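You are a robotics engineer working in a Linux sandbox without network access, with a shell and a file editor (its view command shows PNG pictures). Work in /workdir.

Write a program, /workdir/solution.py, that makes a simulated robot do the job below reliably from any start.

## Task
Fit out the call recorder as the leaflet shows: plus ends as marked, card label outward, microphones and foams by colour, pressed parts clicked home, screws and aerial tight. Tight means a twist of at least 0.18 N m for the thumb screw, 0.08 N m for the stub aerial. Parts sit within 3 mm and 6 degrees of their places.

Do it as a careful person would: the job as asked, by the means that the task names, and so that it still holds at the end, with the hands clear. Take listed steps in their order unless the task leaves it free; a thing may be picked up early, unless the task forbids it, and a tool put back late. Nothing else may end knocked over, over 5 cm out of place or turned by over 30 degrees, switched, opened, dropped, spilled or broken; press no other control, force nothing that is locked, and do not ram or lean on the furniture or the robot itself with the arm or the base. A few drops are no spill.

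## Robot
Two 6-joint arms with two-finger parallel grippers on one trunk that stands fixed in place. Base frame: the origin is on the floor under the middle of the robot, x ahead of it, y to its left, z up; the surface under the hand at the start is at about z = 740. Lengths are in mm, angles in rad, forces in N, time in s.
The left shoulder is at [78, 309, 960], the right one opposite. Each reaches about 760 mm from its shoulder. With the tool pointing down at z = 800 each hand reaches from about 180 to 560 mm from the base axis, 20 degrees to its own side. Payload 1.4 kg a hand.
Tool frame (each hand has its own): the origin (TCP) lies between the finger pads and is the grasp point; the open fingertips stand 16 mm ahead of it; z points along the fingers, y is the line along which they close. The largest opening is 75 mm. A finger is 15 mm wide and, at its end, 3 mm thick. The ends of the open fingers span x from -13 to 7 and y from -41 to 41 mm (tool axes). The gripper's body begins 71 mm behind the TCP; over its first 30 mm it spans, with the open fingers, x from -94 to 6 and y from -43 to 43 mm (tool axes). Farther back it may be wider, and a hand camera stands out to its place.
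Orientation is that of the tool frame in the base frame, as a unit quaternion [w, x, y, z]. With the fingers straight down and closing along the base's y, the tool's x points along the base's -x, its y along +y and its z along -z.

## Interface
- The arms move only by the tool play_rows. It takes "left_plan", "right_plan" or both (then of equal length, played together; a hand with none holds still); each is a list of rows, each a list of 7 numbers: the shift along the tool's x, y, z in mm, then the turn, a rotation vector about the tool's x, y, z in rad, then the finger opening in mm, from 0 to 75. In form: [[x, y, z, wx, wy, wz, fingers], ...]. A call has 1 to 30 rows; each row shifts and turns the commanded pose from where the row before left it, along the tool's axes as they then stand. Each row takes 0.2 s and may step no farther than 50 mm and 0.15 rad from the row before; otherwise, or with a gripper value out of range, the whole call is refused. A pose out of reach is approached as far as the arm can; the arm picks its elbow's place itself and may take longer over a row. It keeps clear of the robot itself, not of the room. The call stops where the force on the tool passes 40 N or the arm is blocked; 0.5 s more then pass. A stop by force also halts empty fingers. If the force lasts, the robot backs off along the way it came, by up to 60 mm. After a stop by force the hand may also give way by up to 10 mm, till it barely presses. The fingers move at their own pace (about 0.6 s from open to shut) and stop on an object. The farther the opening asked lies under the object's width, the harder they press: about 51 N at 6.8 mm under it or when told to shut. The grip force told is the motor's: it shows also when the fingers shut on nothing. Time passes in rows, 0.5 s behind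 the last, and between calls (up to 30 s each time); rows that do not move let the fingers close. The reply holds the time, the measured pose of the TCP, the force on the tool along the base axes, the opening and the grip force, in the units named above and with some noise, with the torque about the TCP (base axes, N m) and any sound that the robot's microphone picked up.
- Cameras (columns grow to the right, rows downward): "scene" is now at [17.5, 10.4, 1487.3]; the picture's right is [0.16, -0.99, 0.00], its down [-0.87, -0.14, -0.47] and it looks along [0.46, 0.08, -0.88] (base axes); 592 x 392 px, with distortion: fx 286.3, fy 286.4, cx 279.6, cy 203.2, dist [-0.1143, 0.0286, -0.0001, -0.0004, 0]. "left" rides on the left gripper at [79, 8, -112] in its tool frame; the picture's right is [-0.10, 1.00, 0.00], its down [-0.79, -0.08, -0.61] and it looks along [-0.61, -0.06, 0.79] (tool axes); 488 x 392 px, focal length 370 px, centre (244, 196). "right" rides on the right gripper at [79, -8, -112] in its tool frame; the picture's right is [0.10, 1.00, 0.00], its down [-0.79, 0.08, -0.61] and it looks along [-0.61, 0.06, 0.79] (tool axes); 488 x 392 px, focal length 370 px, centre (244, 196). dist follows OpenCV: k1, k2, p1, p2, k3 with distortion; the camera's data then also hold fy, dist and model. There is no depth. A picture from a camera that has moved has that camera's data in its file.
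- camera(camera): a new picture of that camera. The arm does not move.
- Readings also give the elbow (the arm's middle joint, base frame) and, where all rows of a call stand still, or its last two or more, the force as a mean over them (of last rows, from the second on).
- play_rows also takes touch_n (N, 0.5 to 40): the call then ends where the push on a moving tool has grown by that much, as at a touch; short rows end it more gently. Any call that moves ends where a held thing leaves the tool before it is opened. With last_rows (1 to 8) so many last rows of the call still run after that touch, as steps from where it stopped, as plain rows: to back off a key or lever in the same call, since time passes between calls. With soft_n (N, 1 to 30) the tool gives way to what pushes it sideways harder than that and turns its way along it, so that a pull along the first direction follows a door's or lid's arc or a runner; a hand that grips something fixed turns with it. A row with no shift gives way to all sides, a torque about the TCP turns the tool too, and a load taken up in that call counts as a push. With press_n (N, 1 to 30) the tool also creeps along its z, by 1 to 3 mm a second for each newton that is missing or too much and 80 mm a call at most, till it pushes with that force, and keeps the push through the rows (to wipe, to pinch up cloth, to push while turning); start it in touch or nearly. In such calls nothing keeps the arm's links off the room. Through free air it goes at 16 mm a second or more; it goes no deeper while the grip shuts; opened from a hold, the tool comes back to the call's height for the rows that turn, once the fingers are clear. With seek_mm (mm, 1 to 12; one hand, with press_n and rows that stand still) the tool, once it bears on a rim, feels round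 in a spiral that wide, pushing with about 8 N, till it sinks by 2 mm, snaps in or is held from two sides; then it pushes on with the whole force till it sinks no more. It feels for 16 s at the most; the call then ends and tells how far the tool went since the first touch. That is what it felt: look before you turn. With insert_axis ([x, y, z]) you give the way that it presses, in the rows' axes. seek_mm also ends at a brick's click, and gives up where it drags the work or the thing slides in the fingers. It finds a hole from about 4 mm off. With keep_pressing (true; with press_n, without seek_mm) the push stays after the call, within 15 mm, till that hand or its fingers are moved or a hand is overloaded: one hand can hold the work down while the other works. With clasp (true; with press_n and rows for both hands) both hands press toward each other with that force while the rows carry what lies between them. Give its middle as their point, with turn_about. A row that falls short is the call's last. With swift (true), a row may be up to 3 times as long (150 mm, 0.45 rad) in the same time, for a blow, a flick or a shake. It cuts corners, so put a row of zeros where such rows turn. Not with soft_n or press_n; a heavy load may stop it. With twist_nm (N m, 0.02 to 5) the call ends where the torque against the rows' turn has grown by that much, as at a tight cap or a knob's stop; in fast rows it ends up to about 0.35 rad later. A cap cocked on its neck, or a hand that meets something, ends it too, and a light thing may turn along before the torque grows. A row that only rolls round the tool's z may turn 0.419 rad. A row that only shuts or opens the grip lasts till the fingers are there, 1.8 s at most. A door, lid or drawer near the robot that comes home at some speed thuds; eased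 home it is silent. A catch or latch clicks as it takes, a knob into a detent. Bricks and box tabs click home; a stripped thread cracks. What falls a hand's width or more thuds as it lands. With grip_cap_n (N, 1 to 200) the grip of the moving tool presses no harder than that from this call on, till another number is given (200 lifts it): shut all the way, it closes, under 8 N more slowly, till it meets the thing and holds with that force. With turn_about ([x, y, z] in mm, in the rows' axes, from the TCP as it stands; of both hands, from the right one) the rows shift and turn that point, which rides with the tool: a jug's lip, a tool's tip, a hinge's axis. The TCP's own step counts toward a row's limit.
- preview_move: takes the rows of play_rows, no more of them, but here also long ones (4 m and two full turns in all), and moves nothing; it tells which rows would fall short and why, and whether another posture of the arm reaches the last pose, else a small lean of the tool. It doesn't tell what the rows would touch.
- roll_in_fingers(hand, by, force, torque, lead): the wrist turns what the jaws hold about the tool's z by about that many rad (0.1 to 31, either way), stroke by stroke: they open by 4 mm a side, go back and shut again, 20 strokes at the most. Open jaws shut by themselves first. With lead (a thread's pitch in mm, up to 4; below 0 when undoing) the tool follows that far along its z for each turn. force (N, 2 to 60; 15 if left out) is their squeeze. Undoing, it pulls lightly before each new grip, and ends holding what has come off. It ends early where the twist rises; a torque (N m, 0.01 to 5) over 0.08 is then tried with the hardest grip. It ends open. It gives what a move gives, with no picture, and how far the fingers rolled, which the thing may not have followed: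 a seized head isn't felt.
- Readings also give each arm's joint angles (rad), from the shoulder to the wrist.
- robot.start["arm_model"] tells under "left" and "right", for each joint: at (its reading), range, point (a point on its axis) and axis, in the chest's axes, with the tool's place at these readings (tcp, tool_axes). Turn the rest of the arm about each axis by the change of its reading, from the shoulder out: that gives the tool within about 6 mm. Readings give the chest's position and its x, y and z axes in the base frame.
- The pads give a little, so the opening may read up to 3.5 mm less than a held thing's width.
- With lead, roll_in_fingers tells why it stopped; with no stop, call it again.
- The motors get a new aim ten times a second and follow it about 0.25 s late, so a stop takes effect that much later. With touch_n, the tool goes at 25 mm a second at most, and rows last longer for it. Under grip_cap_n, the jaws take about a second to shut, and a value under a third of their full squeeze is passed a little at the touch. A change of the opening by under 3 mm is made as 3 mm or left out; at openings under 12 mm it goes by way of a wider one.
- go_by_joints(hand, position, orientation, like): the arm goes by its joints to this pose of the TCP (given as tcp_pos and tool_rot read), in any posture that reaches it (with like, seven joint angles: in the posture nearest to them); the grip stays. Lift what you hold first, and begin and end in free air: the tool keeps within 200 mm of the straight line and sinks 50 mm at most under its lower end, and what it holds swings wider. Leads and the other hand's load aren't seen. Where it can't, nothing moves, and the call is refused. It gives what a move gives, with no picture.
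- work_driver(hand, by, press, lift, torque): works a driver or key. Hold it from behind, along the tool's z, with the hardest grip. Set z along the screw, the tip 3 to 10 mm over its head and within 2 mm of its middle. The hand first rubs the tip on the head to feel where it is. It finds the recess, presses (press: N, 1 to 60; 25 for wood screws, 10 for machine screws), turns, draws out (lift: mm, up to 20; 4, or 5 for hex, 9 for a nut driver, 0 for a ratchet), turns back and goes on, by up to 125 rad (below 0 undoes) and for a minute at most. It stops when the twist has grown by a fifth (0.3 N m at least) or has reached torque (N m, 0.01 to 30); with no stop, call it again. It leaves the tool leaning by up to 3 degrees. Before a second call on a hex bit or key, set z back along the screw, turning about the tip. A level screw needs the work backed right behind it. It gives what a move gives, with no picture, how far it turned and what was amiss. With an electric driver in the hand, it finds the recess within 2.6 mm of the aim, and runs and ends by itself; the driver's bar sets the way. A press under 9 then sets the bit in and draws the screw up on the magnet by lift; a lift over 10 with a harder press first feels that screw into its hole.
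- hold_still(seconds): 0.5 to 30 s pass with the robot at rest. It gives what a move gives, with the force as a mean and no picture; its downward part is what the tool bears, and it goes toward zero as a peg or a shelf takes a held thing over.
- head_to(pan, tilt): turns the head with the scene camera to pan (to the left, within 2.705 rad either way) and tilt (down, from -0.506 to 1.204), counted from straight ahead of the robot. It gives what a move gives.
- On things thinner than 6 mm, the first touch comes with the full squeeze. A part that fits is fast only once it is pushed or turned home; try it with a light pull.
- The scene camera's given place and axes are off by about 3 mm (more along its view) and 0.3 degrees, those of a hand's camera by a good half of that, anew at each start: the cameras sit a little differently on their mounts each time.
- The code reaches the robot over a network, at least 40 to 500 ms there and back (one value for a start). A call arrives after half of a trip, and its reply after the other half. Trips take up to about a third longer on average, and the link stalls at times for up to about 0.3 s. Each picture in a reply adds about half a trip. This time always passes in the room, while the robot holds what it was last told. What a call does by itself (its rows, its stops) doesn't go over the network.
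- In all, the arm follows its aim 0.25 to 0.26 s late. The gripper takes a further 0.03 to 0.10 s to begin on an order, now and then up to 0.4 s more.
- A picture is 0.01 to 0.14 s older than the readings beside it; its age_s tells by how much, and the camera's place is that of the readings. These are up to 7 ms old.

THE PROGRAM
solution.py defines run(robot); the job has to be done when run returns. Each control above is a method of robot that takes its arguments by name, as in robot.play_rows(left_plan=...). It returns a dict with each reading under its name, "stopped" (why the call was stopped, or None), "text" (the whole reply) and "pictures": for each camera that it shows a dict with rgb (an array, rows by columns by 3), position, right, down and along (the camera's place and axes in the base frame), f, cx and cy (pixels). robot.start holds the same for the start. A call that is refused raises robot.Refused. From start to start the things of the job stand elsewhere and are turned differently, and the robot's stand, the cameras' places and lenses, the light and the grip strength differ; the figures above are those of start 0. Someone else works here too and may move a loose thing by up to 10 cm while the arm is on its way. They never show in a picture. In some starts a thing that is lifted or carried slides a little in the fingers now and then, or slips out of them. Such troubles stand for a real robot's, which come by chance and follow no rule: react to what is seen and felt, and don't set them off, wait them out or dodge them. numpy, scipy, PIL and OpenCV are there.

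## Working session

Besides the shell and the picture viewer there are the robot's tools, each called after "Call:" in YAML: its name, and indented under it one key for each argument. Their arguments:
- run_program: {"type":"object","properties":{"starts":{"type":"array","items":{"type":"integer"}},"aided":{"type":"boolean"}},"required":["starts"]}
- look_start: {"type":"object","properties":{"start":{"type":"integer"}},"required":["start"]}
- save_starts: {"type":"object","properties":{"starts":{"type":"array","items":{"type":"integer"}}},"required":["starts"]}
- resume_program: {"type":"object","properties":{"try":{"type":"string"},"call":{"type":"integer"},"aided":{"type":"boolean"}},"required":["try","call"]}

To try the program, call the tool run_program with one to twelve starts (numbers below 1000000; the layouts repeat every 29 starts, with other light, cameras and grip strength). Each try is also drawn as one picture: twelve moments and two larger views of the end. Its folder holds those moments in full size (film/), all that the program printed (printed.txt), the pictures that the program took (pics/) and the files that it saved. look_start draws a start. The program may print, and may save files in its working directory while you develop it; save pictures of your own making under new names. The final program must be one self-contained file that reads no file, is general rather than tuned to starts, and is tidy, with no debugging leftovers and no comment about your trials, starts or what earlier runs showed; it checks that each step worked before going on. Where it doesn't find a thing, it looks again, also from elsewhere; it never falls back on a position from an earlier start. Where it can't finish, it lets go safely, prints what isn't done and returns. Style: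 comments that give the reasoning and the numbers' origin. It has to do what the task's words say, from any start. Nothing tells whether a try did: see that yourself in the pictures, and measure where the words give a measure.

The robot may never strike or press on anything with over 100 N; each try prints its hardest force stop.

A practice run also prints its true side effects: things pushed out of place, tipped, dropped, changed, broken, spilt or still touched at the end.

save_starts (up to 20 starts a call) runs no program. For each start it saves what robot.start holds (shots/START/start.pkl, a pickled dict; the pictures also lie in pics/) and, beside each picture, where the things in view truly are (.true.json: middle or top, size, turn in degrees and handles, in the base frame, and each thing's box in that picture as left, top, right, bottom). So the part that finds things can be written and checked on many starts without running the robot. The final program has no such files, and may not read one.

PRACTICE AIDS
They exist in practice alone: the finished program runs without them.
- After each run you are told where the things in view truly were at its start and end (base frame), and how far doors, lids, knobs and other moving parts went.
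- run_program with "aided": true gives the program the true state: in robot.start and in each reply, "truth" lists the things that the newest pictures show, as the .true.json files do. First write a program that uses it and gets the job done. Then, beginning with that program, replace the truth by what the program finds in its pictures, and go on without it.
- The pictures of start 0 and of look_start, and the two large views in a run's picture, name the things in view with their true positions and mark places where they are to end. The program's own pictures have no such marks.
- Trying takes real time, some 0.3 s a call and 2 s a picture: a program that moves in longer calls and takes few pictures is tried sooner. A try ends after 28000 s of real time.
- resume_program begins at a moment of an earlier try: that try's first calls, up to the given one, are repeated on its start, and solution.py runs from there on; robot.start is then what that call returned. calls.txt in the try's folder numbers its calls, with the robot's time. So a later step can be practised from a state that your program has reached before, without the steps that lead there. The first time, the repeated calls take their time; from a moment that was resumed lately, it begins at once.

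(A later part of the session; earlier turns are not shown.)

```bash
cd /workdir && cat dev/p7_hands.py
```

```text
from p6_plan import *

# ---------------------------------------------------------------- handling
GRASP = np.array([0, 0, 12.0])      # the point between the pads that is aimed


class Trouble(Exception):
    """A step did not come off; the robot looks again and tries anew."""


class Hands:
    """Looking for things, taking them and putting them down."""

    def __init__(self, robot):
        self.robot = robot
        self.world = World(robot)
        self.planner = Planner(self.world)
        self.glances = []       # (point, direction) of the looks taken so far
        self.trying = None      # (body, tool's pose) while a hand goes for something
        self.grips = {}         # the grip in which each arm last took something
        for arm in self.world.arms:
            arm.resync()

    # ------------------------------------------------------------ moving
    def park(self, arm):
        """Out to the side, where the head's camera sees past the arm; a full hand stays over the table."""
        place = (330, 480 * arm.side, 900) if self.world.held(arm) else (130, 560 * arm.side, 1010)
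        q = angles(inv(arm.stand) @ shift(place) @ turn(arm.side * np.arctan2(abs(place[1]) - 300, place[0] - 60) * Z) @ DOWN)
        if np.abs(arm.q - q)[:3].max() > 0.1:
            self.travel(arm, q, rest=0)

    def go(self, arm, path, rest=2):
        if path is None:
            raise Trouble("there is no way for the arm")
        if not arm.follow(path, rest):
            raise Trouble(arm.reply["stopped"])

    def travel(self, arm, goal, rest=2):
        """Goes through free air. One arm works at a time."""
        if goal is None:
            raise Trouble("it is out of reach")
        self.go(arm, next(filter(None, (self.planner.route(arm, goal, room) for room in (25, 10, 3))), None), rest)
        if rest > 1 and np.abs(arm.q - goal).max() > 0.05:
            log("astray", arm.q - goal)
            if not self.world.held(arm):
                arm.resync()
            self.go(arm, [goal], rest)

    def glide(self, arm, T, step=10.0, rest=2):
        self.go(arm, arm.line(T, step), rest)

    def hover(self, stance, body):
        """Brings the open hand over a stance and makes sure that the body is still there."""
        arm, self.trying = stance.arm, (body, stance.tool)
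        self.park(self.world.other(arm))
        arm.resync()
        arm.grip = 75
        self.travel(arm, arm.solve(stance.raised(HOVER), 0.03))
        if not self.look(arm, body)[0] and not body.sure:
            view = self.world.look(arm)
            self.world.realign(view, [body])
            body.sure = bool(self.world.sight(view, body, 4))
            log("realigned", body.sure, arm.error[12:], view)
        if not body.sure:
            raise Trouble(f"the {body.name} is not where it was")

    def rise(self, arm, height=HOVER):
        """Draws the hand straight up, as far as the arm can, and away from the trunk."""
        stance = Stance(arm, None, arm.pose, 0, 0)
        stance.up += X * (8 - Obstacles(TRUNK).clearance(moved(arm.pose, PALM), far=8, table=False)) / 20
        self.go(arm, arm.line(stance.raised(height), 7) or arm.line(stance.raised(height / 2), 7)
                or [arm.q - (0, height / 450, 0, 0, 0, 0)], 0)

    def recover(self):
        """After any trouble: notes what has failed or fallen, and raises the hands clear."""
        self.planner.failed += [self.trying] if self.trying else []
        self.trying = None
        for arm in self.world.arms:
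            arm.take(self.robot.hold_still(seconds=0.5))
            body = self.world.held(arm)
            if body and not self.gripping(arm, body):
                self.world.lose(body)
                body = None
            arm.load, arm.bias = Z * (body.kind.weight if body else 0), np.zeros(6)
            if not body and arm.grip < arm.width:
                arm.set_grip(min(arm.width + 10, 75), grip_cap_n=200)
            if arm.pose[2, 3] < TABLE + 130:
                self.rise(arm)

    # ----------------------------------------------------------- looking
    def survey(self):
        """Searches the whole table with the head's camera for the things that are missing."""
        world = self.world
        for arm in world.arms:
            self.park(arm)
        self.robot.head_to(pan=0.0, tilt=HEAD_TILT)
        view = world.look(world.head)
        for body in world.known([world.leaflet]):
            if body.kind.big:
                world.sight(view, body, enough=0.4)
        world.search(view, [b for b in world.things if not b.known and b.kind.big])
        if all(b.known and not b.sure for b in (world.board, world.block)):
            world.tell_planks(view)
        world.search(view, [b for b in world.things if not (b.known or b.kind.big or b is world.card)])
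        log("survey", view)
        if world.card.unseen is None and world.board.known:
            # The card is too small for this camera, but its holder is at one end of the board.
            clues = Clues(view, world.items(), 1)
            maps, near = clues.maps(CARD), np.c_[square(5) * 3, np.zeros(25)]
            world.board.local = max((world.board.pose @ turn(a * Z) for a in FLIPS), key=lambda T: clues.weigh(
                CARD, maps, T, apply(T @ HOLDER, CARD.middle) + near)[0].max())
            world.card.put(world.board.pose @ HOLDER, np.r_[1, 1, 0.5, 0.02, 0.02, 0.02], world.board)
        for body in world.things:
            if body.unseen is None:
                body.unseen = np.ones(len(world.spots), bool)

    def face(self, point, arms, distance, along=np.zeros(3)):
        """Takes a picture of a point with one of these arms: from a new side
        each time, and steeply or else `along` a line. Returns the view, or None."""
        world, options = self.world, []
        for arm in arms:
            ray = arm.mount[:3, :3] @ unit((0, -0.18, 1))       # the fingers hide the picture's lower half
            radial = turn(np.arctan2(*(point - arm.foot[:3, 3])[1::-1]) * Z)
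            obstacles = self.planner.obstacles(arm=arm if world.held(world.other(arm)) else None)
            for tilt, spin in itertools.product((-0.35, 0, 0.3, 0.6), both(0, 0.9, 1.7)):
                R = radial @ turn(-tilt * Y) @ turn(spin * Z) @ DOWN
                way = apply(R, ray)
                q = arm.solve(shift(point - apply(R, arm.mount[:3, 3]) - distance * way) @ R, 0.15)
                if q is not None and obstacles.clearance(arm.balls(q, self.planner.riders(arm)), far=50) > distance / 8.5:
                    stale = sum(max(0.7 - norm(way - w), 0) for p, w in self.glances if norm(p - point) < 60)
                    cost = 2 * way[2] + 2 * stale - 8 * abs(way @ along) + 0.15 * norm(q - arm.q)
                    options.append((cost, len(options), arm, q, way))
        if not options:
            return None
        _, _, arm, q, way = min(options)
        self.glances.append((point, way))
        if not world.held(world.other(arm)):
            self.park(world.other(arm))
        if not world.held(arm):
            arm.grip = 75
        self.travel(arm, q)
        return world.look(arm)

    def inspect(self, point):
        """Measures and searches all round a point; with the hand that holds something, if one does."""
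        world = self.world
        view = self.face(point, [a for a in world.arms if world.held(a)] or world.arms, 340)
        if view:
            world.review(view)
            log("inspect", view.carrier.name, point, "doubt:", [b.name for b in world.things if not b.sure], view)

    def locate(self):
        """Makes sure of all things: first where each is thought to be, then where
        it was last, then by the head's camera, and at last all over the table."""
        world, looks, surveys = self.world, {}, 0
        for _ in range(80):
            doubtful = [b for b in world.things if not b.sure and b is not world.leaflet]
            body = next((b for b in doubtful if b.known), None) or next((b for b in doubtful if b.unseen.any()), None)
            if body is None:
                return
            looks[body] = looks.get(body, 0) + 1
            if body.known and looks[body] % 4 == 0:
                world.lose(body)
            elif body.known or (looks[body] == 1 and norm(body.centre) > 100):
                self.inspect(np.r_[body.centre[:2], np.clip(body.centre[2], TABLE, TABLE + 50)])
            elif surveys < 2:
                surveys += 1
                self.survey()
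            elif body.kind.big:
                body.unseen[:] = False      # a hand's camera is too near to find it
            else:
                left = np.flatnonzero(body.unseen)
                k = left[np.linalg.norm(world.spots[left] - body.centre, axis=1).argmin()]
                body.unseen[k] = False
                self.inspect(world.spots[k])

    def look(self, arm, *bodies, slid=4.0, guesses=()):
        """Takes a picture, and measures the large things and `bodies` in it. A body that
        should show well and doesn't is in doubt. Returns which of them were found."""
        world = self.world
        view = world.look(arm)
        shares, found = world.shares(view), {}
        for body in world.known([world.leaflet]):
            if body in bodies:
                found[body] = world.sight(view, body, slid if shares[body] > 0.1 and not body.fitted else 0, guesses=guesses)
                body.sure &= bool(found[body] or body.fitted or body.parent is arm or shares[body] < 0.3)
            elif body.kind.big and shares[body] > 0.05:
                world.sight(view, body, enough=0.45)
        log("look", arm.name, [(b.name, round(found.get(b, -1), 2), round(shares.get(b, -1), 2)) for b in bodies], view)
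        return [bool(found.get(b)) for b in bodies]

    # ------------------------------------------------------------ taking
    def follow_up(self, body, stance):
        """The stance like this one, now that the body's pose is known better."""
        swivels = (0, -0.25, 0.25, -0.5, 0.5) if stance.swivel else (0,)
        stances = self.planner.stances(stance.arm, body, body.pose, stance.grip, self.planner.obstacles([body]),
                                       swivels=swivels, strict=False)
        if not stances:
            raise Trouble("there is no room for the hand")
        return min(stances, key=lambda s: s.cost + 4 * norm(gap(s.tool, stance.tool)[3:]))

    def approach(self, body, stance):
        """Brings the open fingers round a body, looking twice on the way."""
        arm = stance.arm
        self.hover(stance, body)
        stance = self.follow_up(body, stance)
        arm.grip = stance.opening
        if norm(gap(arm.pose, stance.raised(HOVER)) * (1, 1, 1, 60, 60, 60)) > 12:
            self.travel(arm, arm.solve(stance.raised(HOVER), 0.03), rest=1)
        # The hand trails its command by up to 7 mm, so it is trimmed before it has less room than that.
        hand, obstacles = hand_balls(stance.opening), self.planner.obstacles()
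        top = max([h + 7 for h in (14, 21, 28, 35) if obstacles.clearance(moved(stance.raised(h), hand), table=False) < 7] + [14])
        self.glide(arm, stance.raised(max(top, 25)))
        self.look(arm, body)
        body.sure = True
        stance = self.follow_up(body, stance)
        if top < 25:
            arm.trim(GRASP, stance.raised(25), (3.5, 6, 0.06, 0.06), 3)
        for height in np.linspace(top, 0, 1 + int(np.ceil(top / 15))):
            if height < max(top, 25):
                self.glide(arm, stance.raised(max(height, 1)), 4)
            miss = arm.trim(GRASP, stance.raised(height), (1.8, 3, 0.04, 0.04) if height else (1.5, 1.5, 0.04, 0.04))
            # Once the fingers are down on both sides, the pads will make up for a miss across them.
            off = gap(stance.tool @ shift(GRASP), arm.pose @ shift(GRASP))
            if miss > 2.5 and (height or norm(off[:3] / (4, 7, 3.5)) > 1 or norm(off[3:]) > 0.12):
                log("at grip", height, gap(stance.tool, arm.pose))
                raise Trouble(f"the fingers did not get round the {body.name}")
        log("at grip", top, gap(stance.tool, arm.pose))
        return stance

    def gripping(self, arm, body):
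        """Whether the hand still holds a body. The light grip on a foam doesn't show in the motor's force."""
        if body.kind.soft:
            return "left the tool" not in arm.heard or self.look(arm, body)[0]
        return arm.reply[arm.name + "_grip_force"] > 5 and arm.width > 0.4

    def shut(self, body, stance, force=200):
        """Grips a body, and checks its width; the pads give by up to 3.5 mm."""
        arm, width = stance.arm, stance.grip.width
        if body.kind.soft:
            self.pinch(arm, width)
        else:
            arm.set_grip(0, grip_cap_n=force)
        arm.heard = ""
        log("shut", arm.width, arm.reply[arm.name + "_grip_force"])
        if not (self.gripping(arm, body) and -5 < arm.width - width < 2.5):
            body.sure = False
            raise Trouble(f"the fingers shut to {arm.width:.1f} mm on the {body.name}")

    def pinch(self, arm, width):
        """Dents a foam by about 1.7 mm, which carries it; at 3 mm its bore no longer takes the microphone.
        The fingers overshoot by up to 1.5 mm and make no small steps, so they are set anew till it is right."""
        order = width - 1
        for _ in range(12):
            for opening in (order + 4.5, order, order):
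                arm.grip = opening
                arm.play([arm.aim] * 2)
            miss = arm.width - width + 1.7
            log(" pinch", order, arm.width)
            if abs(miss) < 0.5:
                break
            order -= 0.5 * miss

    def take(self, body, stance):
        """Shuts the fingers that stand round a body."""
        arm = stance.arm
        self.shut(body, stance)
        local = inv(arm.pose) @ body.pose
        if not body.kind.big:
            # The pads have turned and centred it between them.
            due = inv(stance.grip.pose)
            axis = due[:3, 2] if abs(due[1, 2]) > 0.9 else local[:3, 2] * (1, 0, 1)
            pivot = apply(stance.grip.pose, (-1, 0, 9)) * Z
            local = frame(due[:3, 0], axis, apply(local, pivot) * (1, 0, 1)) @ shift(-pivot)
        body.put(arm.pose @ local, (1.2, 0.5, 1, 0.01, 0.025, 0.015), arm)
        self.grips[arm], self.trying = stance.grip, None

    def lift(self, body, stance):
        """Takes a body up from where it rests. The pads set flat things straight; at round ones it looks."""
        stance = self.approach(body, stance)
        arm, rest = stance.arm, body.pose
        lay = inv(arm.pose) @ rest
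        self.take(body, stance)
        arm.load, arm.load_at = Z * body.kind.weight, apply(body.local, body.kind.middle)
        self.glide(arm, stance.raised(HOVER), 6)
        log("lifted", gap(stance.raised(HOVER), arm.pose))
        if not body.kind.turns:
            # A short thing may be jammed askew as it lay, and a foam may have stayed behind.
            self.look(arm, body, guesses=[arm.pose @ lay] + [rest] * body.kind.soft)
            log("in hand", gap(inv(stance.grip.pose), body.local), errs(self.world, [body]))
            if norm(body.centre - apply(rest, body.kind.middle)) < HOVER / 3:
                body.put(body.pose, (3, 3, 3, 0.1, 0.1, 0))
                body.sure = False
                raise Trouble(f"the {body.name} did not come along")

    def placing(self, arm, goals):
        """The best stance to put the held body at one of the goals, as it now lies in the hand."""
        body = self.world.held(arm)
        grip, obstacles = Grip(inv(body.local), self.grips[arm].width), self.planner.obstacles([body])
        stances = [s for goal in goals for s in self.planner.stances(arm, body, goal, grip, obstacles, True, strict=False)]
        return min(stances, key=lambda s: s.cost, default=None)

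    def relax(self, arm):
        """Takes the lead for a load or a push off the joints, so that the hand doesn't jump when it opens."""
        arm.load = np.zeros(3)
        arm.step([], np.zeros(0))

    def let_go(self, arm, opening, parent=None):
        """Opens, draws back and looks how the body has come to rest."""
        body = self.world.held(arm)
        self.relax(arm)
        pose = body.pose
        arm.set_grip(opening)
        body.put(pose, np.zeros(6), parent)
        self.world.belief.loosen(body.slot, self.world.freedom(body) * 2 + (0, 0, 1.5, 0.01, 0.01, 0))
        self.draw_back(arm, body)

    def draw_back(self, arm, body):
        self.trying = None
        self.rise(arm)
        arm.grip = 75
        arm.play([arm.aim] * 3)
        body.sure = self.look(arm, *[b for b in (body.parent, body) if b])[-1]

    def set_down(self, arm, goal):
        """Puts the held body on the table."""
        body, stance = self.world.held(arm), self.placing(arm, [goal])
        if stance is None:
            raise Trouble(f"the {body.name} can't be put there")
        there = stance.tool @ body.local
        self.travel(arm, arm.solve(stance.raised(HOVER), 0.03))
        self.look(arm, body)
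        stance.tool = there @ inv(body.local)
        self.glide(arm, stance.raised(10), 8, 1)
        self.glide(arm, stance.raised(-1), 3)
        log("down", gap(stance.tool, arm.pose), arm.reply[arm.name + "_force"])
        high = apply(body.pose, body.kind.mesh.points)[:, 2].min() - apply(there, body.kind.mesh.points)[:, 2].min()
        if high > 1:
            arm.dip(apply(body.local, body.kind.middle), high + 1)
        self.let_go(arm, stance.opening)

    def drag(self, body):
        """Draws a body that no grip can take over the table, with the shut fingertips."""
        plan = self.planner.rake(body)
        if plan:
            self.hover(plan[0], body)
            plan = self.planner.rake(body)
        if plan is None:
            raise Trouble(f"the {body.name} is out of reach")
        stance, way = plan
        arm, before = stance.arm, body.centre
        log("drag", body.name, arm.name, stance.cost, way, stance.tool[:3, 2], stance.tool[:3, 0], apply(stance.tool, FINGERTIP) - before, truth_line(body))
        self.park(self.world.other(arm))
        arm.grip = 0
        self.travel(arm, arm.solve(stance.raised(HOVER)))
        self.glide(arm, stance.raised(8), 8)
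        arm.trim(FINGERTIP, stance.raised(8), (2, 3, 0.05, 0.05), 4)
        self.glide(arm, stance.tool, 4, 0)
        # The soft wrist needs a lead both for the push and for the pull, which is about half of push and weight.
        push = min(2 + 2 * body.kind.weight, 8)
        path, arm.load_at = arm.line(shift(way) @ stance.tool, 4), FINGERTIP
        for arm.load, part in ((-Z * push / 2, [arm.q]), (-Z * push, [arm.q]), (unit(way) * (push + body.kind.weight) / 2 - Z * push, path)):
            self.go(arm, part, 1)
            log(" dragging", apply(arm.pose, FINGERTIP) - before, arm.reply[arm.name + "_force"])
        self.relax(arm)
        body.put(shift(way * 0.7) @ body.pose, self.world.freedom(body) * norm(way) / 4)
        self.draw_back(arm, body)
        log("dragged", body.sure, body.centre - before, truth_line(body))
        body.sure = False       # it may have rolled on, or stayed behind
```

```bash
cd /workdir && cat dev/drv_x.py dev/drv_full.py dev/hx.py tmp/f.sh
```

```text
import sys; sys.path.insert(0,'/workdir/dev')
from hx import *
BASE=list(GRIPS[FOAMS['red']])
VAR=[(33,0),(33,1),(27,1),(30,2)]
if not hasattr(Job,'_x'):
    Job._x=1
    seat0,fit0,adv0,holds0,fetch0=Job.seat,Job.fit,Job.advance,Place.holds,Job.fetch
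    def seat(s,arm,place):
        part=s.world.held(arm);early=VAR[G['k']%4][1]
        if not(part.kind.soft and early): return seat0(s,arm,place)
        stance=s.placing(arm,place.goals());place.misses+=1
        if stance is None: place.misses+=3;raise Trouble('bad')
        aim=Aim(stance,part,place);s.line_up(aim);aside=s.feel(aim,4.5)
        log('stage 0',truth_line(part),aim.over)
        if early==1: s.relax(arm);arm.set_grip(35);arm.play([arm.aim]*2)
        else: s.relax(arm);arm.set_grip(33.5);s.glide(arm,aim.tool(place.loose+2,aside),3)
        part.local=inv(arm.pose)@shift(0,0,place.loose)@place.pose
        return stance
    def fit(s,arm,place):
        part=s.world.held(arm)
        try: fit0(s,arm,place)
        finally:
            if part.kind.soft: log('RESULT',VAR[G['k']%4],part.sure,np.array(place.miss(part)),truth_line(part));G['k']+=1
    def fetch(s,parts,place):
        GRIPS[FOAMS['red']]=grips((0,0,VAR[G['k']%4][0]),31.8,(0,-15,15),(6,))+[Grip(g.pose,g.width,2,g.fits) for g in BASE]
        return fetch0(s,parts,place)
    def advance(s,p):
        return True if p.name not in('red microphone','red foam') else adv0(s,p)
    Place.holds=lambda s,p:holds0(s,p) and not(s.kind.soft and G['k']<8)
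    Job.seat,Job.fit,Job.advance,Job.fetch=seat,fit,advance,fetch
def run(robot):
    h=attach(robot,Job);G["most"]=8;G["cap"]=800;G['tr']=0;G['k']=0
    try: h.work()
    except Capped: print('capped')
    summary(h)
import sys; sys.path.insert(0,'/workdir/dev')
from hx import *
def run(robot):
    h=attach(robot,Job);G["most"]=12;G["cap"]=1700
    try: h.work()
    except Capped: print('capped')
    summary(h)
"""dev harness: logging, overlays, recording, state for resuming"""
import pickle,sys,os,time,traceback,io
import p8_job,p2_models,p6_plan
from p8_job import *
from tw import draw,truth_of,NAMES
np.set_printoptions(precision=2,suppress=True,linewidth=220)
class Capped(Exception): pass
class Rec:
    def __init__(s,robot): s.r=robot;s.start=robot.start;s.Refused=robot.Refused;s.n=0;s.t=robot.start.get('t',0);s.truth=robot.start.get('truth');s.last=''
    def __getattr__(s,name):
        def f(**k):
            s.n+=1;s.last=name
            if s.n>G.get('cap',2400): raise Capped()
            out=getattr(s.r,name)(**k);s.t=out.get('t',s.t)
            if out.get('truth'): s.truth=out['truth']
            for line in out.get('text','').split('\n'):
                if any(w in line.lower() for w in('sound','heard','click','thud','stopped','crack','out of reach')) and 'stopped: None' not in line: log('   >>',line[:200])
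            return out
        return f
G={}
def log(*a):
    R=G['R'];a=list(a)
    for k,x in enumerate(a):
        if isinstance(x,View):
            os.makedirs('ov',exist_ok=True);name=f'ov/{R.n:04d}.jpg';a[k]=name
            cv2.imwrite(name,draw(G['w'],x,2)[:,:,::-1],[cv2.IMWRITE_JPEG_QUALITY,80])
            w=G['w'];pickle.dump(dict(raw=cv2.imencode('.png',np.clip(x.raw,0,255).astype(np.uint8))[1],gain=w.gains[x.carrier],f=x.f,centre=x.centre,pose=x.pose,cam=x.carrier.name,widths=[m.width for m in w.arms],mounts=[m.mount for m in w.arms],things={b.name:b.pose for b in w.known()},truth=R.truth),open(name[:-3]+'pkl','wb'))
        elif isinstance(x,(float,np.floating)): a[k]=round(float(x),2)
    print(f'[{R.n} {R.t:.0f}]',*a,file=G['f'],flush=True)
KINDS=[CASE,LID,LEAFLET,CARD,BLOCK,BOARD,CELL,DRIER,SCREW,AERIAL,*MICROPHONES.values(),*FOAMS.values()]
class P(pickle.Pickler):
    def persistent_id(s,o):
        if isinstance(o,Rec): return 'R'
        if isinstance(o,Kind): return KINDS.index(o)
class U(pickle.Unpickler):
    def persistent_load(s,i): return G['R'] if i=='R' else KINDS[i]
def dump(job):
    os.makedirs('state',exist_ok=True)
    P(open(f"state/{G['R'].n:04d}.pkl",'wb')).dump(job)
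def trouble(*a):
    log('!!',*a);G['tr']=G.get('tr',0)+1
    if G['tr']>G.get('most',99): raise Capped()
def patch():
    for m in list(sys.modules.values()):
        if getattr(m,'__name__','').startswith('p') and getattr(m,'__file__','') and '/workdir/dev' in m.__file__ and hasattr(m,'log'):
            m.log=log;m.errs=errs;m.truth_line=truth_line;m.print=trouble
    if not hasattr(Job,'_advance'):
        Job._advance=Job.advance;Job.advance=lambda s,p:(dump(s),log('advance',p.name),s._advance(p))[2]
def attach(robot,cls,state=None):
    R=G['R']=Rec(robot);G['f']=open('log.txt','w');patch()
    h=U(open(state,'rb')).load() if state else cls(R)
    G['w']=h.world;return h
def load(state):
    G['R']=Rec.__new__(Rec);G['R'].__dict__.update(n=0,t=0,truth=None);h=U(open(state,'rb')).load();G['w']=h.world;return h
def errs(w,bodies=None):
    T=G['R'].truth or []
    return ' '.join(f"{b.name}:{(b.centre-t['centre']).round(1)}" for b in bodies or w.known() for t in [truth_of(b,T)] if t)
def truth_line(b):
    t=truth_of(b,G['R'].truth or [])
    return t and f"{t['centre']} yaw {t['yaw']} tilt {t['tilt']}"
def summary(h):
    print('t',round(G['R'].t),'calls',G['R'].n,'undone',[p.name for p in h.places if p.part is None])
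f(){ grep -v "trim \|     move\|still?" /workdir/runs/$1/log.txt | sed 's/np.float64//g' | awk -F'[][ ]' -v a=$2 -v b=$3 '$2>=a && $2<=b' | cut -c1-${4:-200}; }
g(){ grep "!!\|relay\|case to\|thud\|crack\|drag \|=====\|check .* False False\|check .* False True" /workdir/runs/$1/log.txt | sed 's/np.float64//g; s/  */ /g' | awk -F'[][ ]' -v a=${2:-0} -v b=${3:-9999} '$2>=a && $2<=b' | cut -c1-${4:-125}; }
```

```bash
cd /workdir && sed -n 325,360p dev/p8_job.py; . tmp/f.sh; f 033_start80 55 130 220
```

```text
                # It is over the deck, or has come to rest on it.
                aim.dip(17)
                shy = -3 * world.case.pose[:2, 1]
                aim.trim(17, shy, 1.2, tries=4)
                self.glide(arm, aim.tool(8.5, shy), 3)
            aside = aim.poise(height, spots[(near @ chance * (1 - 0.002 * (spots ** 2).sum(1))).argmax()])
            if part.kind.soft:
                # A foam that meets the rim slides in the light grip, which only a picture tells.
                aim.dip(place.entry - 2)
                self.glide(arm, aim.tool(place.entry - 10, aside), 2)
                self.look(arm, part, slid=2, guesses=[shift(0, 0, place.entry - aim.over[2]) @ part.pose])
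            sunk = aim.over[2] < place.entry - depth if part.kind.soft else aim.probe(place.entry - depth)
            log("hop", aside @ place.host.pose[:2, :2], "->", aim.over @ place.host.pose[:3, :3], arm.reply[arm.name + "_force"], np.sqrt(np.diag(doubt)))
            if sunk:
                return (aside + aim.over[:2]) / 2
            chance[np.linalg.norm((spots - aside) @ mouth, axis=1) < 1] *= 0.15
            rest = aim.over[2]
            if part is not world.lid:
                height = np.clip(rest + 4, height, place.entry + 9)
            aim.dip(height)
        place.misses += 2 * part.kind.soft      # it has slid as far as the fingers allow
        raise Trouble(f"the {part.name} did not find its way in")

    def thread(self, aim):
        """Starts the card in its slot, which is only 0.6 mm longer and 1 mm wider than it. It goes in aslant, its low
        corner 4 mm short of one end; then it is drawn to that end, sunk, and set upright. Returns where the slot is."""
        arm, card, place = aim.arm, aim.part, aim.place
        lean, side = abs(aim.spin[0, 2]), np.sign(aim.spin[0, 2])
        way, aim.lead = side * place.pose[:3, 0], 12 * side * X
        aim.spin = shift(8 * side * X) @ aim.spin @ shift(-aim.lead)
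        # A touch on the slot's wall tells how far the card stands out of the fingers.
        aim.poise(place.entry + 8, 3.4 * place.pose[:2, 1])
        aim.probe(place.entry - 7)
        log("touch", aim.over @ place.pose[:3, :3], arm.reply[arm.name + "_force"])
        if abs(aim.over[2] - place.entry) < 6:
            card.local = inv(arm.pose) @ shift(0, 0, place.entry - aim.over[2]) @ card.pose
[55 135] lifted [-2.18 -3.65  8.97  0.02 -0.01  0.01]
[59 138] look right [('red microphone', (0.74), (0.98))] ov/0059.jpg
[59 138] in hand [-0.68  0.42  1.29  0.    0.02 -0.  ] red microphone:[18.3 -0.8  3.4]
[62 144] look right [('red microphone', (0.76), (0.99))] ov/0062.jpg
[64 148] down [-0.15 -3.23  2.26  0.01 -0.    0.01] [-1.0, 0.4, 1.9]
[70 157] look right [('red microphone', (0.64), (1.0))] ov/0070.jpg
[70 157] advance red microphone
[70 157] ===== red microphone red microphone right 5.9 [ 0.35 -0.35 -0.87] [317.0, -3.0, 750.0] yaw -161.0 tilt 94
[72 167]    >> right hand out of reach, approached as far as the arm can: row 28 (row 28: the arm would meet the robot's body; short by 7.0 mm and 0.122 rad)
[73 168] !! Trying again: a row fell short
[76 173] advance red microphone
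[76 173] ===== red microphone red microphone right 8.9 [ 0.35 -0.35 -0.87] [317.0, -3.0, 750.0] yaw -161.0 tilt 94
[78 177]    >> right hand out of reach, approached as far as the arm can: row 1 (row 1: the arm would meet the robot's body; short by 19.0 mm and 0.07 rad)
[79 178] !! Trying again: a row fell short
[82 183] advance red microphone
[82 183] ===== red microphone red microphone right 11.6 [ 0.45 -0.45 -0.77] [317.0, -3.0, 750.0] yaw -161.0 tilt 94
[88 192] look right [('red microphone', (0.6), (1.0))] ov/0088.jpg
[91 195] look right [('red microphone', (0.51), (1.0))] ov/0091.jpg
[95 201]    >> right hand out of reach, approached as far as the arm can: row 1 (row 1: the arm would meet the robot's body; short by 5.0 mm and 0.0 rad)
[96 202] !! Trying again: a row fell short
[100 208] advance red microphone
[100 208] ===== red microphone red microphone right 13.6 [ 0.34 -0.35 -0.87] [315.0, -5.0, 750.0] yaw -176.0 tilt 94
[102 212]    >> stopped in row 3 (right hand): the arm was blocked (arm near the robot's body); the commanded pose is now the measured one
[102 212] !! Trying again: stopped in row 3 (right hand): the arm was blocked (arm near the robot's body); the commanded pose is now the measured one
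[105 217] advance red microphone
[105 217] ===== red microphone red microphone right 16.6 [ 0.34 -0.35 -0.87] [315.0, -5.0, 750.0] yaw -176.0 tilt 94
[109 223] look right [('red microphone', (0.6), (1.0))] ov/0109.jpg
[113 228] look right [('red microphone', (0.61), (1.0))] ov/0113.jpg
[127 249] at grip 14 [ 1.79 -2.34 -2.05  0.01 -0.01 -0.01]
[128 250] shut 14.9 56.8
[129 253] lifted [ 1.28  2.82  2.84 -0.01 -0.01  0.  ]
```

```bash
cd /workdir && cat dev/p4_arm.py
```

```text
from p3_vision import *


def log(*a):  # DEV
    pass  # DEV


# --------------------------------------------------------------------- arm
# Joint angles q are counted from the posture with the upper arm upright and
# the tool straight down; the lengths are those of robot.start["arm_model"].
HALF = np.pi / 2
LOW = np.array([-2.58, -1.536, 0.035 - HALF, -1.536 - HALF, -1.536, -2.059])
HIGH = np.array([2.58, 2.059, 3.054 - HALF, 1.536 - HALF, 1.536, 2.059])
LINKS = [(Z, (0, 0, 0)), (Y, (20, 0, 0)), (Y, (0, 0, 264)), (Y, (245, 0, 60)), (X, (0, 0, -74)), (Z, (0, 0, 0))]
DOWN = turn(np.pi * Y)
FLANGE = DOWN @ shift(44, 0, 166.3)
FOREARM, BEND = np.hypot(245, 60), np.arctan2(245, 60)
# The hand cameras' mean places on the tool; each start's own is measured.
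MOUNT = {"left": shift(78.55, 8.07, -110.89) @ turn((-0.4940, -0.5450, 1.6024)),
         "right": shift(79.19, -7.81, -111.47) @ turn((-0.5327, -0.4831, 1.4159))}
# Measured on the joints: stiffness in N mm / rad; the lag behind the command that
# friction causes, its scatter, and half the play between motor and link, in rad.
STIFF = np.array([80, 80, 80, 10, 10, 10]) * 1e3
DRAG = np.array([5.5, 19, 14, 12, 12, 10]) * 1e-3
SCATTER = np.array([2.2, 5, 5, 4, 3.5, 3.5]) * 1e-3
PLAY = np.array([3, 0, 0, 0, 1.5, 1.5]) * 1e-3
# What a fit of joint offsets and the foot's place leaves over, in mm and rad.
STRAY = np.repeat([0.9, 0.0045], 3)
ROW_GRAIN = np.repeat([0.1, np.radians(0.01)], 3)       # the steps in which rows are taken
JOINT_SETS = [np.flatnonzero([k >> j & 1 for j in range(6)]) for k in range(1, 64)]


def chain(q):
    """The six joints' frames and the tool's, seen from the arm's foot."""
    frames, T = [], np.eye(4)
    for (axis, offset), angle in zip(LINKS, q):
        step = turn(axis * angle)
        step[:3, 3] = offset
        T = T @ step
        frames.append(T)
    return frames + [T @ FLANGE]


def angles(T):
    """The inverse of chain() with the elbow up; None out of reach."""
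    wrist = T[:3, 3] - T[:3, :3] @ (44, 0, 166.3)
    swing = np.arctan2(wrist[1], wrist[0])
    M = (turn(-swing * Z) @ T @ DOWN)[:3, :3]
    pitch = np.arctan2(M[0, 2], M[2, 2])
    x, z = np.hypot(*wrist[:2]) - 20 + 74 * np.sin(pitch), wrist[2] + 74 * np.cos(pitch)
    cos = (x * x + z * z - 264 ** 2 - FOREARM ** 2) / (2 * 264 * FOREARM)
    if abs(cos) > 1:
        return None
    elbow = np.arccos(cos)
    shoulder = np.arctan2(x, z) - np.arctan2(FOREARM * np.sin(elbow), 264 + FOREARM * cos)
    return np.array([swing, shoulder, elbow - BEND, pitch - shoulder - elbow + BEND,
                     np.arcsin(min(max(-M[1, 2], -1), 1)), np.arctan2(M[1, 0], M[1, 1])])


def slack(q):
    """How far a posture is from the joints' ends and from the stretched elbow."""
    return float(min((q - LOW).min(), (HIGH - q).min(), 0.35 * (q[2] + BEND - 0.12)))


def jacobian(frames, point):
    """Shift of a point, and the turn, for each joint (base axes)."""
    axes = np.array([F[:3, :3] @ axis for F, (axis, _) in zip(frames, LINKS)])
    return np.vstack([np.cross(axes, point - np.array([F[:3, 3] for F in frames[:6]])).T, axes.T])


def finger_balls():
    """Balls (x, y, z, radius) that fill the finger on the +y side when shut."""
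    balls = []
    for z in (14.8, 10, 5, 0, -6, -13, -21, -30, -40, -50, -60):
        far, inner, outer = (np.interp(z, SECTIONS[:, 0], SECTIONS[:, k]) for k in (1, 2, 3))
        r = (outer - inner) / 2
        balls += [(x, inner + r, z, r) for x in np.linspace(far + r, 6.4 - r, int((6.4 - far) / (4 + r)) + 1)]
    return np.array(balls)


FINGER = finger_balls()
PALM = np.array([(x, y, -86, 15) for x in (-79, -56, -33, -9) for y in (-29, -10, 10, 29)]
                + [(x, y, z, 4) for x in (-90, 2) for y in np.linspace(-40, 40, 7) for z in (-75, -97)]
                + [(x, y, z, r) for x, z, r in ((-86, -67, 7), (-74, -56, 6)) for y in np.linspace(-36, 36, 7)]     # a rack
                + [(-44, 0, z, 34) for z in (-115, -140, -166)]
                + [(x, 0, -124, 10) for x in range(-5, 80, 14)]       # the camera's stalk
                + [(86, 0, -122, 26)], float)                         # the camera, on either hand


def hand_balls(opening):
    finger = FINGER + (0, opening / 2, 0, 0)
    return np.vstack([finger, finger * (1, -1, 1, 1), PALM])


def moved(T, balls):
    return np.c_[apply(T, balls[:, :3]), balls[:, 3]]


def read_pose(reply, name):
    T = shift(reply[name + "_tcp_pos"])
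    T[:3, :3] = Rotation.from_quat(np.roll(reply[name + "_tool_rot"], -1)).as_matrix()
    return T


def camera_pose(picture):
    return frame(picture["right"], picture["along"], picture["position"])


class Obstacles:
    """Boxes and cylinders, as (pose, half sizes, is round), and the table."""

    def __init__(self, solids, balls=None):
        self.poses = np.array([s[0] for s in solids]).reshape(-1, 4, 4)
        self.half = np.array([s[1] for s in solids], float).reshape(-1, 3)
        self.round = np.array([s[2] for s in solids], bool)
        self.span = np.einsum("kij,kj->ki", np.abs(self.poses[:, :3, :3]), self.half)
        self.balls = balls      # the other arm

    def distances(self, balls, far=30.0, table=True):
        """Each ball's distance from the nearest obstacle, `far` at most."""
        p, r = balls[:, :3], balls[:, 3]
        out = np.minimum(p[:, 2] - TABLE, far + r) if table else far + r
        close = (np.abs(p[:, None] - self.poses[:, :3, 3]) < self.span + (r + far)[:, None, None]).all(-1)
        i, k = np.nonzero(close)
        local = np.abs(np.einsum("ni,nij->nj", p[i] - self.poses[k, :3, 3], self.poses[k, :3, :3]))
        local[:, 0] = np.where(self.round[k], np.hypot(local[:, 0], local[:, 1]), local[:, 0])
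        local[self.round[k], 1] = -1e3
        d = local - self.half[k]
        np.minimum.at(out, i, np.sqrt((np.maximum(d, 0) ** 2).sum(1)) + np.minimum(d.max(1, initial=-1e3), 0))
        if self.balls is not None:
            # The robot keeps its arms apart by itself; 20 mm more spares it that.
            big = np.flatnonzero(r > 12)
            apart = np.linalg.norm(p[big, None] - self.balls[:, :3], axis=-1) - self.balls[:, 3]
            out[big] = np.minimum(out[big], apart.min(1) - 20)
        return out - r

    def clearance(self, balls, **options):
        return float(self.distances(balls, **options).min())


class Belief:
    """A Kalman filter over the errors of arms, cameras and things. Each look
    ties a thing to a camera, and so mends both by what is least sure."""

    def __init__(self):
        self.cov, self.nodes = np.zeros((0, 0)), []

    def add(self, node, spread):
        node.slot = slice(len(self.cov), len(self.cov) + len(spread))
        self.cov = np.pad(self.cov, (0, len(spread)))
        self.nodes.append(node)
        self.reset(node.slot, spread)

    def reset(self, slot, spread):
        self.cov[slot] = self.cov[:, slot] = 0
        self.loosen(slot, spread)

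    def loosen(self, slot, spread):
        self.cov[slot, slot] += np.diag(np.square(spread))

    def update(self, A, S, x, C):
        """A maps the errors to a motion of covariance S, which was found to be x with covariance C."""
        K = self.cov @ A.T @ np.linalg.inv(S)
        self.cov -= K @ (S - C) @ K.T
        self.cov = (self.cov + self.cov.T) / 2
        for node in self.nodes:
            node.correct(K[node.slot] @ x)


class Body:
    """A thing or the head's camera. It lies at `local` on its parent: the
    base (None), another thing or a hand."""

    def __init__(self, belief, name, kind=None):
        self.belief, self.name, self.kind = belief, name, kind
        self.parent, self.local = None, np.eye(4)
        self.known = self.sure = self.fitted = False        # sure: a hand's camera has seen it there
        self.unseen = None      # which spots of the table are still to be searched for it
        self.perch = None       # a place where it may turn up, though it can't rest on any top there
        belief.add(self, np.zeros(6))

    @property
    def base(self):
        return np.eye(4) if self.parent is None else self.parent.pose

    @property
    def pose(self):
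        return self.base @ self.local

    @property
    def centre(self):
        return apply(self.pose, self.kind.middle if self.kind else np.zeros(3))

    @property
    def item(self):
        return self.kind.mesh, self.pose

    def rides(self, other):
        return self.parent is other or (isinstance(self.parent, Body) and self.parent.rides(other))

    def put(self, pose, spread, parent=None):
        """Sets the pose, with its scatter in the parent's axes."""
        self.parent, self.known = parent, True
        self.local = inv(self.base) @ pose
        self.belief.reset(self.slot, spread)

    def motion(self, point):
        """How each error of the filter moves a point of this body."""
        A = np.zeros((6, len(self.belief.cov))) if self.parent is None else self.parent.motion(point)
        A[:, self.slot] = lever(self.base, self.centre, point)
        return A

    def correct(self, x):
        self.local = about(apply(self.local, self.kind.middle if self.kind else np.zeros(3)), x) @ self.local


class Arm:
    """One arm. All poses are true ones: the readings' errors (an offset on each
    joint, a misplaced foot and a stray rest at the tool) are measured by eye."""

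    def __init__(self, robot, belief, name):
        self.robot, self.belief, self.name = robot, belief, name
        self.side = 1 if name == "left" else -1
        self.stand = shift(60, 300 * self.side, 960)
        # The errors' means and scatter were measured. The wrist errs most, by some degrees;
        # but with the arm straight ahead the fingertips lie within some mm of their reading.
        self.error, self.q = np.zeros(18), angles(shift(300, 0, -80) @ DOWN)
        belief.add(self, np.r_[0.012, 0.01, 0.012, 0.06, 0.04, 0.05, 16, 5, 4, 0.004, 0.008, 0.003, STRAY])
        self.correct(0.015 * (np.eye(18)[1] - np.eye(18)[10]))
        A = self.motion(self.pose[:3, 3])[:3]
        S = A @ belief.cov @ A.T
        belief.update(A, S, np.zeros(3), np.linalg.inv(np.linalg.inv(S) + np.eye(3) / 2.5 ** 2))
        self.mount, self.astray = MOUNT[name], slice(self.slot.stop - 6, self.slot.stop)
        self.drag, self.bias = DRAG.copy(), np.zeros(6)     # each joint's lag is learnt: bias +- drag
        self.heard = ""
        self.load, self.load_at = np.zeros(3), np.zeros(3)      # the force it is to exert, and where on the tool
        self.take(robot.start)
        self.grip = min(self.width, 75)
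        self.start_anew()

    def start_anew(self):
        """Takes the commanded joint angles, and the pose that the rows add up to, from the readings."""
        self.aim, self.sent = self.motors.copy(), chain(self.motors)[-1]

    def correct(self, x):
        self.error = self.error + x
        self.foot, self.stray = self.stand @ nudge(self.error[6:12]), nudge(self.error[12:])

    def motion(self, point):
        frames, A = self.frames(self.q), np.zeros((6, len(self.belief.cov)))
        A[:, self.slot] = np.hstack([jacobian(frames, point), lever(self.foot, self.foot[:3, 3], point),
                                     lever(frames[-1], frames[-1][:3, 3], point)])
        return A

    def take(self, reply):
        s, a = self.side, np.radians(np.degrees(reply[self.name + "_joint angles"]).round(1))
        self.weigh(np.array([-s * a[0], a[1], a[3] - HALF, a[4] - HALF, s * (a[5] - HALF), s * a[6]]),
                   read_pose(reply, self.name))
        self.width = reply[self.name + "_grip_width"]
        self.reply = reply

    def weigh(self, q, read):
        """The angles come in steps of 0.1 degrees (0.6 mrad of error), the tool's
        place to 0.1 mm and its turn to 0.8 mrad; all are weighed together."""
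        frames = [self.stand @ F for F in chain(q)]
        T = frames[-1]
        J, noise = jacobian(frames, T[:3, 3]), np.diag((np.repeat([0.1, 8e-4], 3) / 6e-4) ** 2)
        self.motors = q + J.T @ np.linalg.solve(J @ J.T + noise, np.r_[(read - T)[:3, 3], rotvec(read @ inv(T))])
        q = np.clip(self.q, self.motors - PLAY, self.motors + PLAY)
        # The stray error and the bias belong to a posture, so they fade as the arm moves on.
        keep = np.exp(-norm(q - self.q) / 0.7)
        self.belief.cov[self.astray] *= keep
        self.belief.cov[:, self.astray] *= keep
        self.belief.loosen(self.astray, STRAY * np.sqrt(1 - keep ** 2))
        self.correct(np.r_[np.zeros(12), (keep - 1) * self.error[12:]])
        self.q, self.bias = q, self.bias * keep

    def frames(self, q):
        frames = [self.foot @ F for F in chain(q + self.error[:6])]
        return frames[:6] + [frames[6] @ self.stray]

    @property
    def pose(self):
        return self.frames(self.q)[-1]

    @property
    def told(self):
        """The tool's pose as the robot itself reckons it."""
        return self.stand @ chain(self.motors)[-1]

    def solve(self, T, margin=0.07):
        """The readings that put the tool at T, if it can go there."""
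        q = angles(inv(self.foot) @ T @ inv(self.stray))
        if q is None or slack(q) < margin or slack(q - self.error[:6]) < margin:
            return None
        return q - self.error[:6]

    def balls(self, q, hand):
        """The arm as balls, given those that ride on the tool."""
        frames = self.frames(q)
        shoulder, elbow, wrist, bend = (frames[k][:3, 3] for k in (1, 2, 3, 4))
        along = np.linspace(0.2, 1, 5)[:, None]
        links = np.vstack([shoulder + (elbow - shoulder) * along, elbow + (wrist - elbow) * along,
                           bend + 40 * frames[3][:3, 0]])
        return np.vstack([moved(frames[-1], hand), np.c_[links, np.full(len(links), 46)]])

    def play(self, aims, **options):
        """Sends commanded joint angles as rows, cut to the rows' limits."""
        rows, last = [], self.aim
        for aim in aims:
            # A command beyond the joints' ends would be cut short, and the count of rows lost.
            aim = np.clip(aim, np.maximum(LOW + 0.01, [-9, -9, 0.1 - BEND, -9, -9, -9]), HIGH - 0.01)
            n = int(np.abs(aim - last).max() / 0.14) + 1
            while True:
                poses = [chain(last + (aim - last) * k / n)[-1] for k in range(1, n + 1)]
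                if all(norm(s[:3]) < 48 and norm(s[3:]) < 0.145 for s in map(gap, [self.sent] + poses, poses)):
                    break
                n += 1
            for T in poses:
                # The robot rounds each row. What is lost so goes into the next one, lest it add up.
                row = np.rint(gap(self.sent, T) / ROW_GRAIN) * ROW_GRAIN
                rows.append([*map(float, row), float(self.grip)])
                self.sent = self.sent @ nudge(row)
            last = aim
        self.aim = last.copy()
        for k in range(0, len(rows), 30):
            self.take(self.robot.play_rows(**{self.name + "_plan": rows[k:k + 30]}, **options))
            self.heard += self.reply["text"]
            if self.reply["stopped"]:
                self.start_anew()       # as the robot does after a stop
                return False
            if "out of reach" in self.reply["text"]:
                self.resync()
                self.reply["stopped"] = "a row fell short"
                return False
        return True

    def resync(self):
        """Rows are relative, so where the command isn't known it is set anew."""
        T = self.told
        try:
            reply = self.robot.go_by_joints(hand=self.name, position=T[:3, 3].tolist(), like=self.reply[self.name + "_joint angles"],
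                                            orientation=np.roll(Rotation.from_matrix(T[:3, :3]).as_quat(), 1).tolist())
        except self.robot.Refused:
            return      # too near to the trunk or the other arm; the next time will do
        self.start_anew()
        self.take(reply)

    def sag(self, q):
        """What the command must lead by, friction aside, for the joints to bear the load."""
        frames = self.frames(q)
        return self.bias + self.load @ jacobian(frames, apply(frames[-1], self.load_at))[:3] / STIFF

    def follow(self, path, rest=2, **options):
        """Goes along joint angles, leading each joint by its friction."""
        aims, last, full = [], self.q, self.drag + PLAY
        lead = np.clip(self.aim - self.q - self.sag(self.q), -full, full)
        for q in path:
            lead = np.where(np.abs(q - last) > 1e-3, np.sign(q - last) * full, lead)
            aims.append(q + lead + self.sag(q))
            last = q
        return self.play(aims + aims[-1:] * rest, **options)

    def step(self, joints, moves, rows=1):
        """Moves these joints alone. The others are eased toward the middle of their friction, which holds them."""
        sag, shares = self.sag(self.q), np.minimum(np.arange(1, rows + 3) / rows, 1)[:, None]
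        aims = np.tile(self.motors + sag + np.clip(self.aim - self.motors - sag, -0.4 * self.drag, 0.4 * self.drag), (rows + 2, 1))
        aims[:, joints] = (self.q + sag)[joints] + shares * moves + np.sign(moves) * (self.drag + PLAY)[joints]
        return self.play(aims)

    def trim(self, tip, goal, within, tries=8, drift=(0, 0)):
        """Brings the tool's point `tip` to where it is at the pose `goal`, within so much sideways
        (of a line that drifts by `drift` for each mm down), in height, in tilt and in yaw. The joints
        stick and slip, so each try moves only those that will do and that scatter least.
        Returns the last miss, in units of `within`."""
        scale = np.eye(6)
        scale[:2, 2] = drift
        scale /= np.array(within)[[0, 0, 1, 2, 2, 3], None]

        def size(e):
            return max(norm(e[:2]), abs(e[2]), norm(e[3:5]), abs(e[5]))

        stuck = 0
        for k in range(tries + 1):
            frames = self.frames(self.q)
            point = apply(frames[-1], tip)
            miss = scale @ np.r_[apply(goal, tip) - point, rotvec(goal @ inv(frames[-1]))]
            log("   trim", miss / np.diag(scale) * (1, 1, 1, 1e3, 1e3, 1e3), self.bias * 1e3)  # DEV
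            if size(miss) < 1 or k == tries:
                break
            J, options = scale @ jacobian(frames, point), []
            for joints in JOINT_SETS:
                moves = np.linalg.lstsq(J[:, joints], miss, rcond=None)[0]
                rest = size(miss - J[:, joints] @ moves)
                options.append((30 * max(rest - 0.8, 0) + rest + norm(J[:, joints] * SCATTER[joints]) + 5 * norm(moves), joints, moves))
            _, joints, moves = min(options, key=lambda o: o[0])
            log("     move", joints + 1, moves * 1e3)  # DEV
            before, ways = self.motors, np.sign(moves)
            if np.abs(moves).max() > 0.15 or stuck > 2 or not self.step(joints, moves):
                break
            # A hand that stays far off, try after try, rests on something.
            stuck = stuck + 1 if norm(self.motors - before) < 0.15 * norm(moves) and norm(moves) > 0.012 else 0
            late = (self.aim - self.motors - self.sag(self.q))[joints] - ways * self.drag[joints]
            late = np.clip(late + 4e-3 * ways * (np.abs(self.motors - before)[joints] < 1e-3), -0.01, 0.01)
            self.bias[joints] = np.clip(self.bias[joints] + 0.35 * late, -0.035, 0.035)      # more than that is a touch
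            self.drag[joints] = np.clip(self.drag[joints] + 0.12 * ways * late, 0.6 * DRAG[joints], 1.5 * DRAG[joints])
        return size(miss)

    def arc(self, tip):
        """Where the point `tip` goes, and the shoulder's turn, for each mm that the shoulder alone lowers it."""
        frames = self.frames(self.q)
        way = jacobian(frames, apply(frames[-1], tip))[:3, 1]
        return way / -way[2], 1 / -way[2]

    def dip(self, tip, depth):
        """Lowers the hand, 5 mm a row, by the shoulder alone, which keeps the other joints where they were trimmed."""
        return self.step([1], np.array([depth * self.arc(tip)[1]]), 1 + int(max(depth, 0) / 5))

    def unload(self):
        """Draws the shoulder up by less than its friction: the hand stays, but presses with some 1.5 N only."""
        return self.play([self.motors + self.sag(self.q) - self.drag * [0, 0.6, 0, 0, 0, 0]] * 3)

    def bear(self, tip, q, forces):
        """Stays at the angles q and pushes down at `tip` with each force in turn. Every joint
        gets just the lead that its share of the force needs, so nothing is shoved sideways."""
        frames = self.frames(q)
        share = -jacobian(frames, apply(frames[-1], tip))[2] / STIFF
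        return self.play([q + self.sag(q) + share * f + np.clip(share * f, -DRAG, DRAG) * [0, 1, 1, 0, 0, 0] for f in forces])

    def line(self, T, step=15.0):
        """Joint angles along the straight way to T; None if it leaves the reach."""
        start = self.pose
        way = gap(start, T)
        n = int(max(norm(way[:3]) / step, norm(way[3:]) / min(step / 70, 0.08))) + 1
        path = [self.solve(start @ nudge(way * k / n), 0.02) for k in range(1, n + 1)]
        return None if any(q is None for q in path) else path

    def set_grip(self, opening, **options):
        self.grip = opening
        return self.play([self.aim], **options)
```

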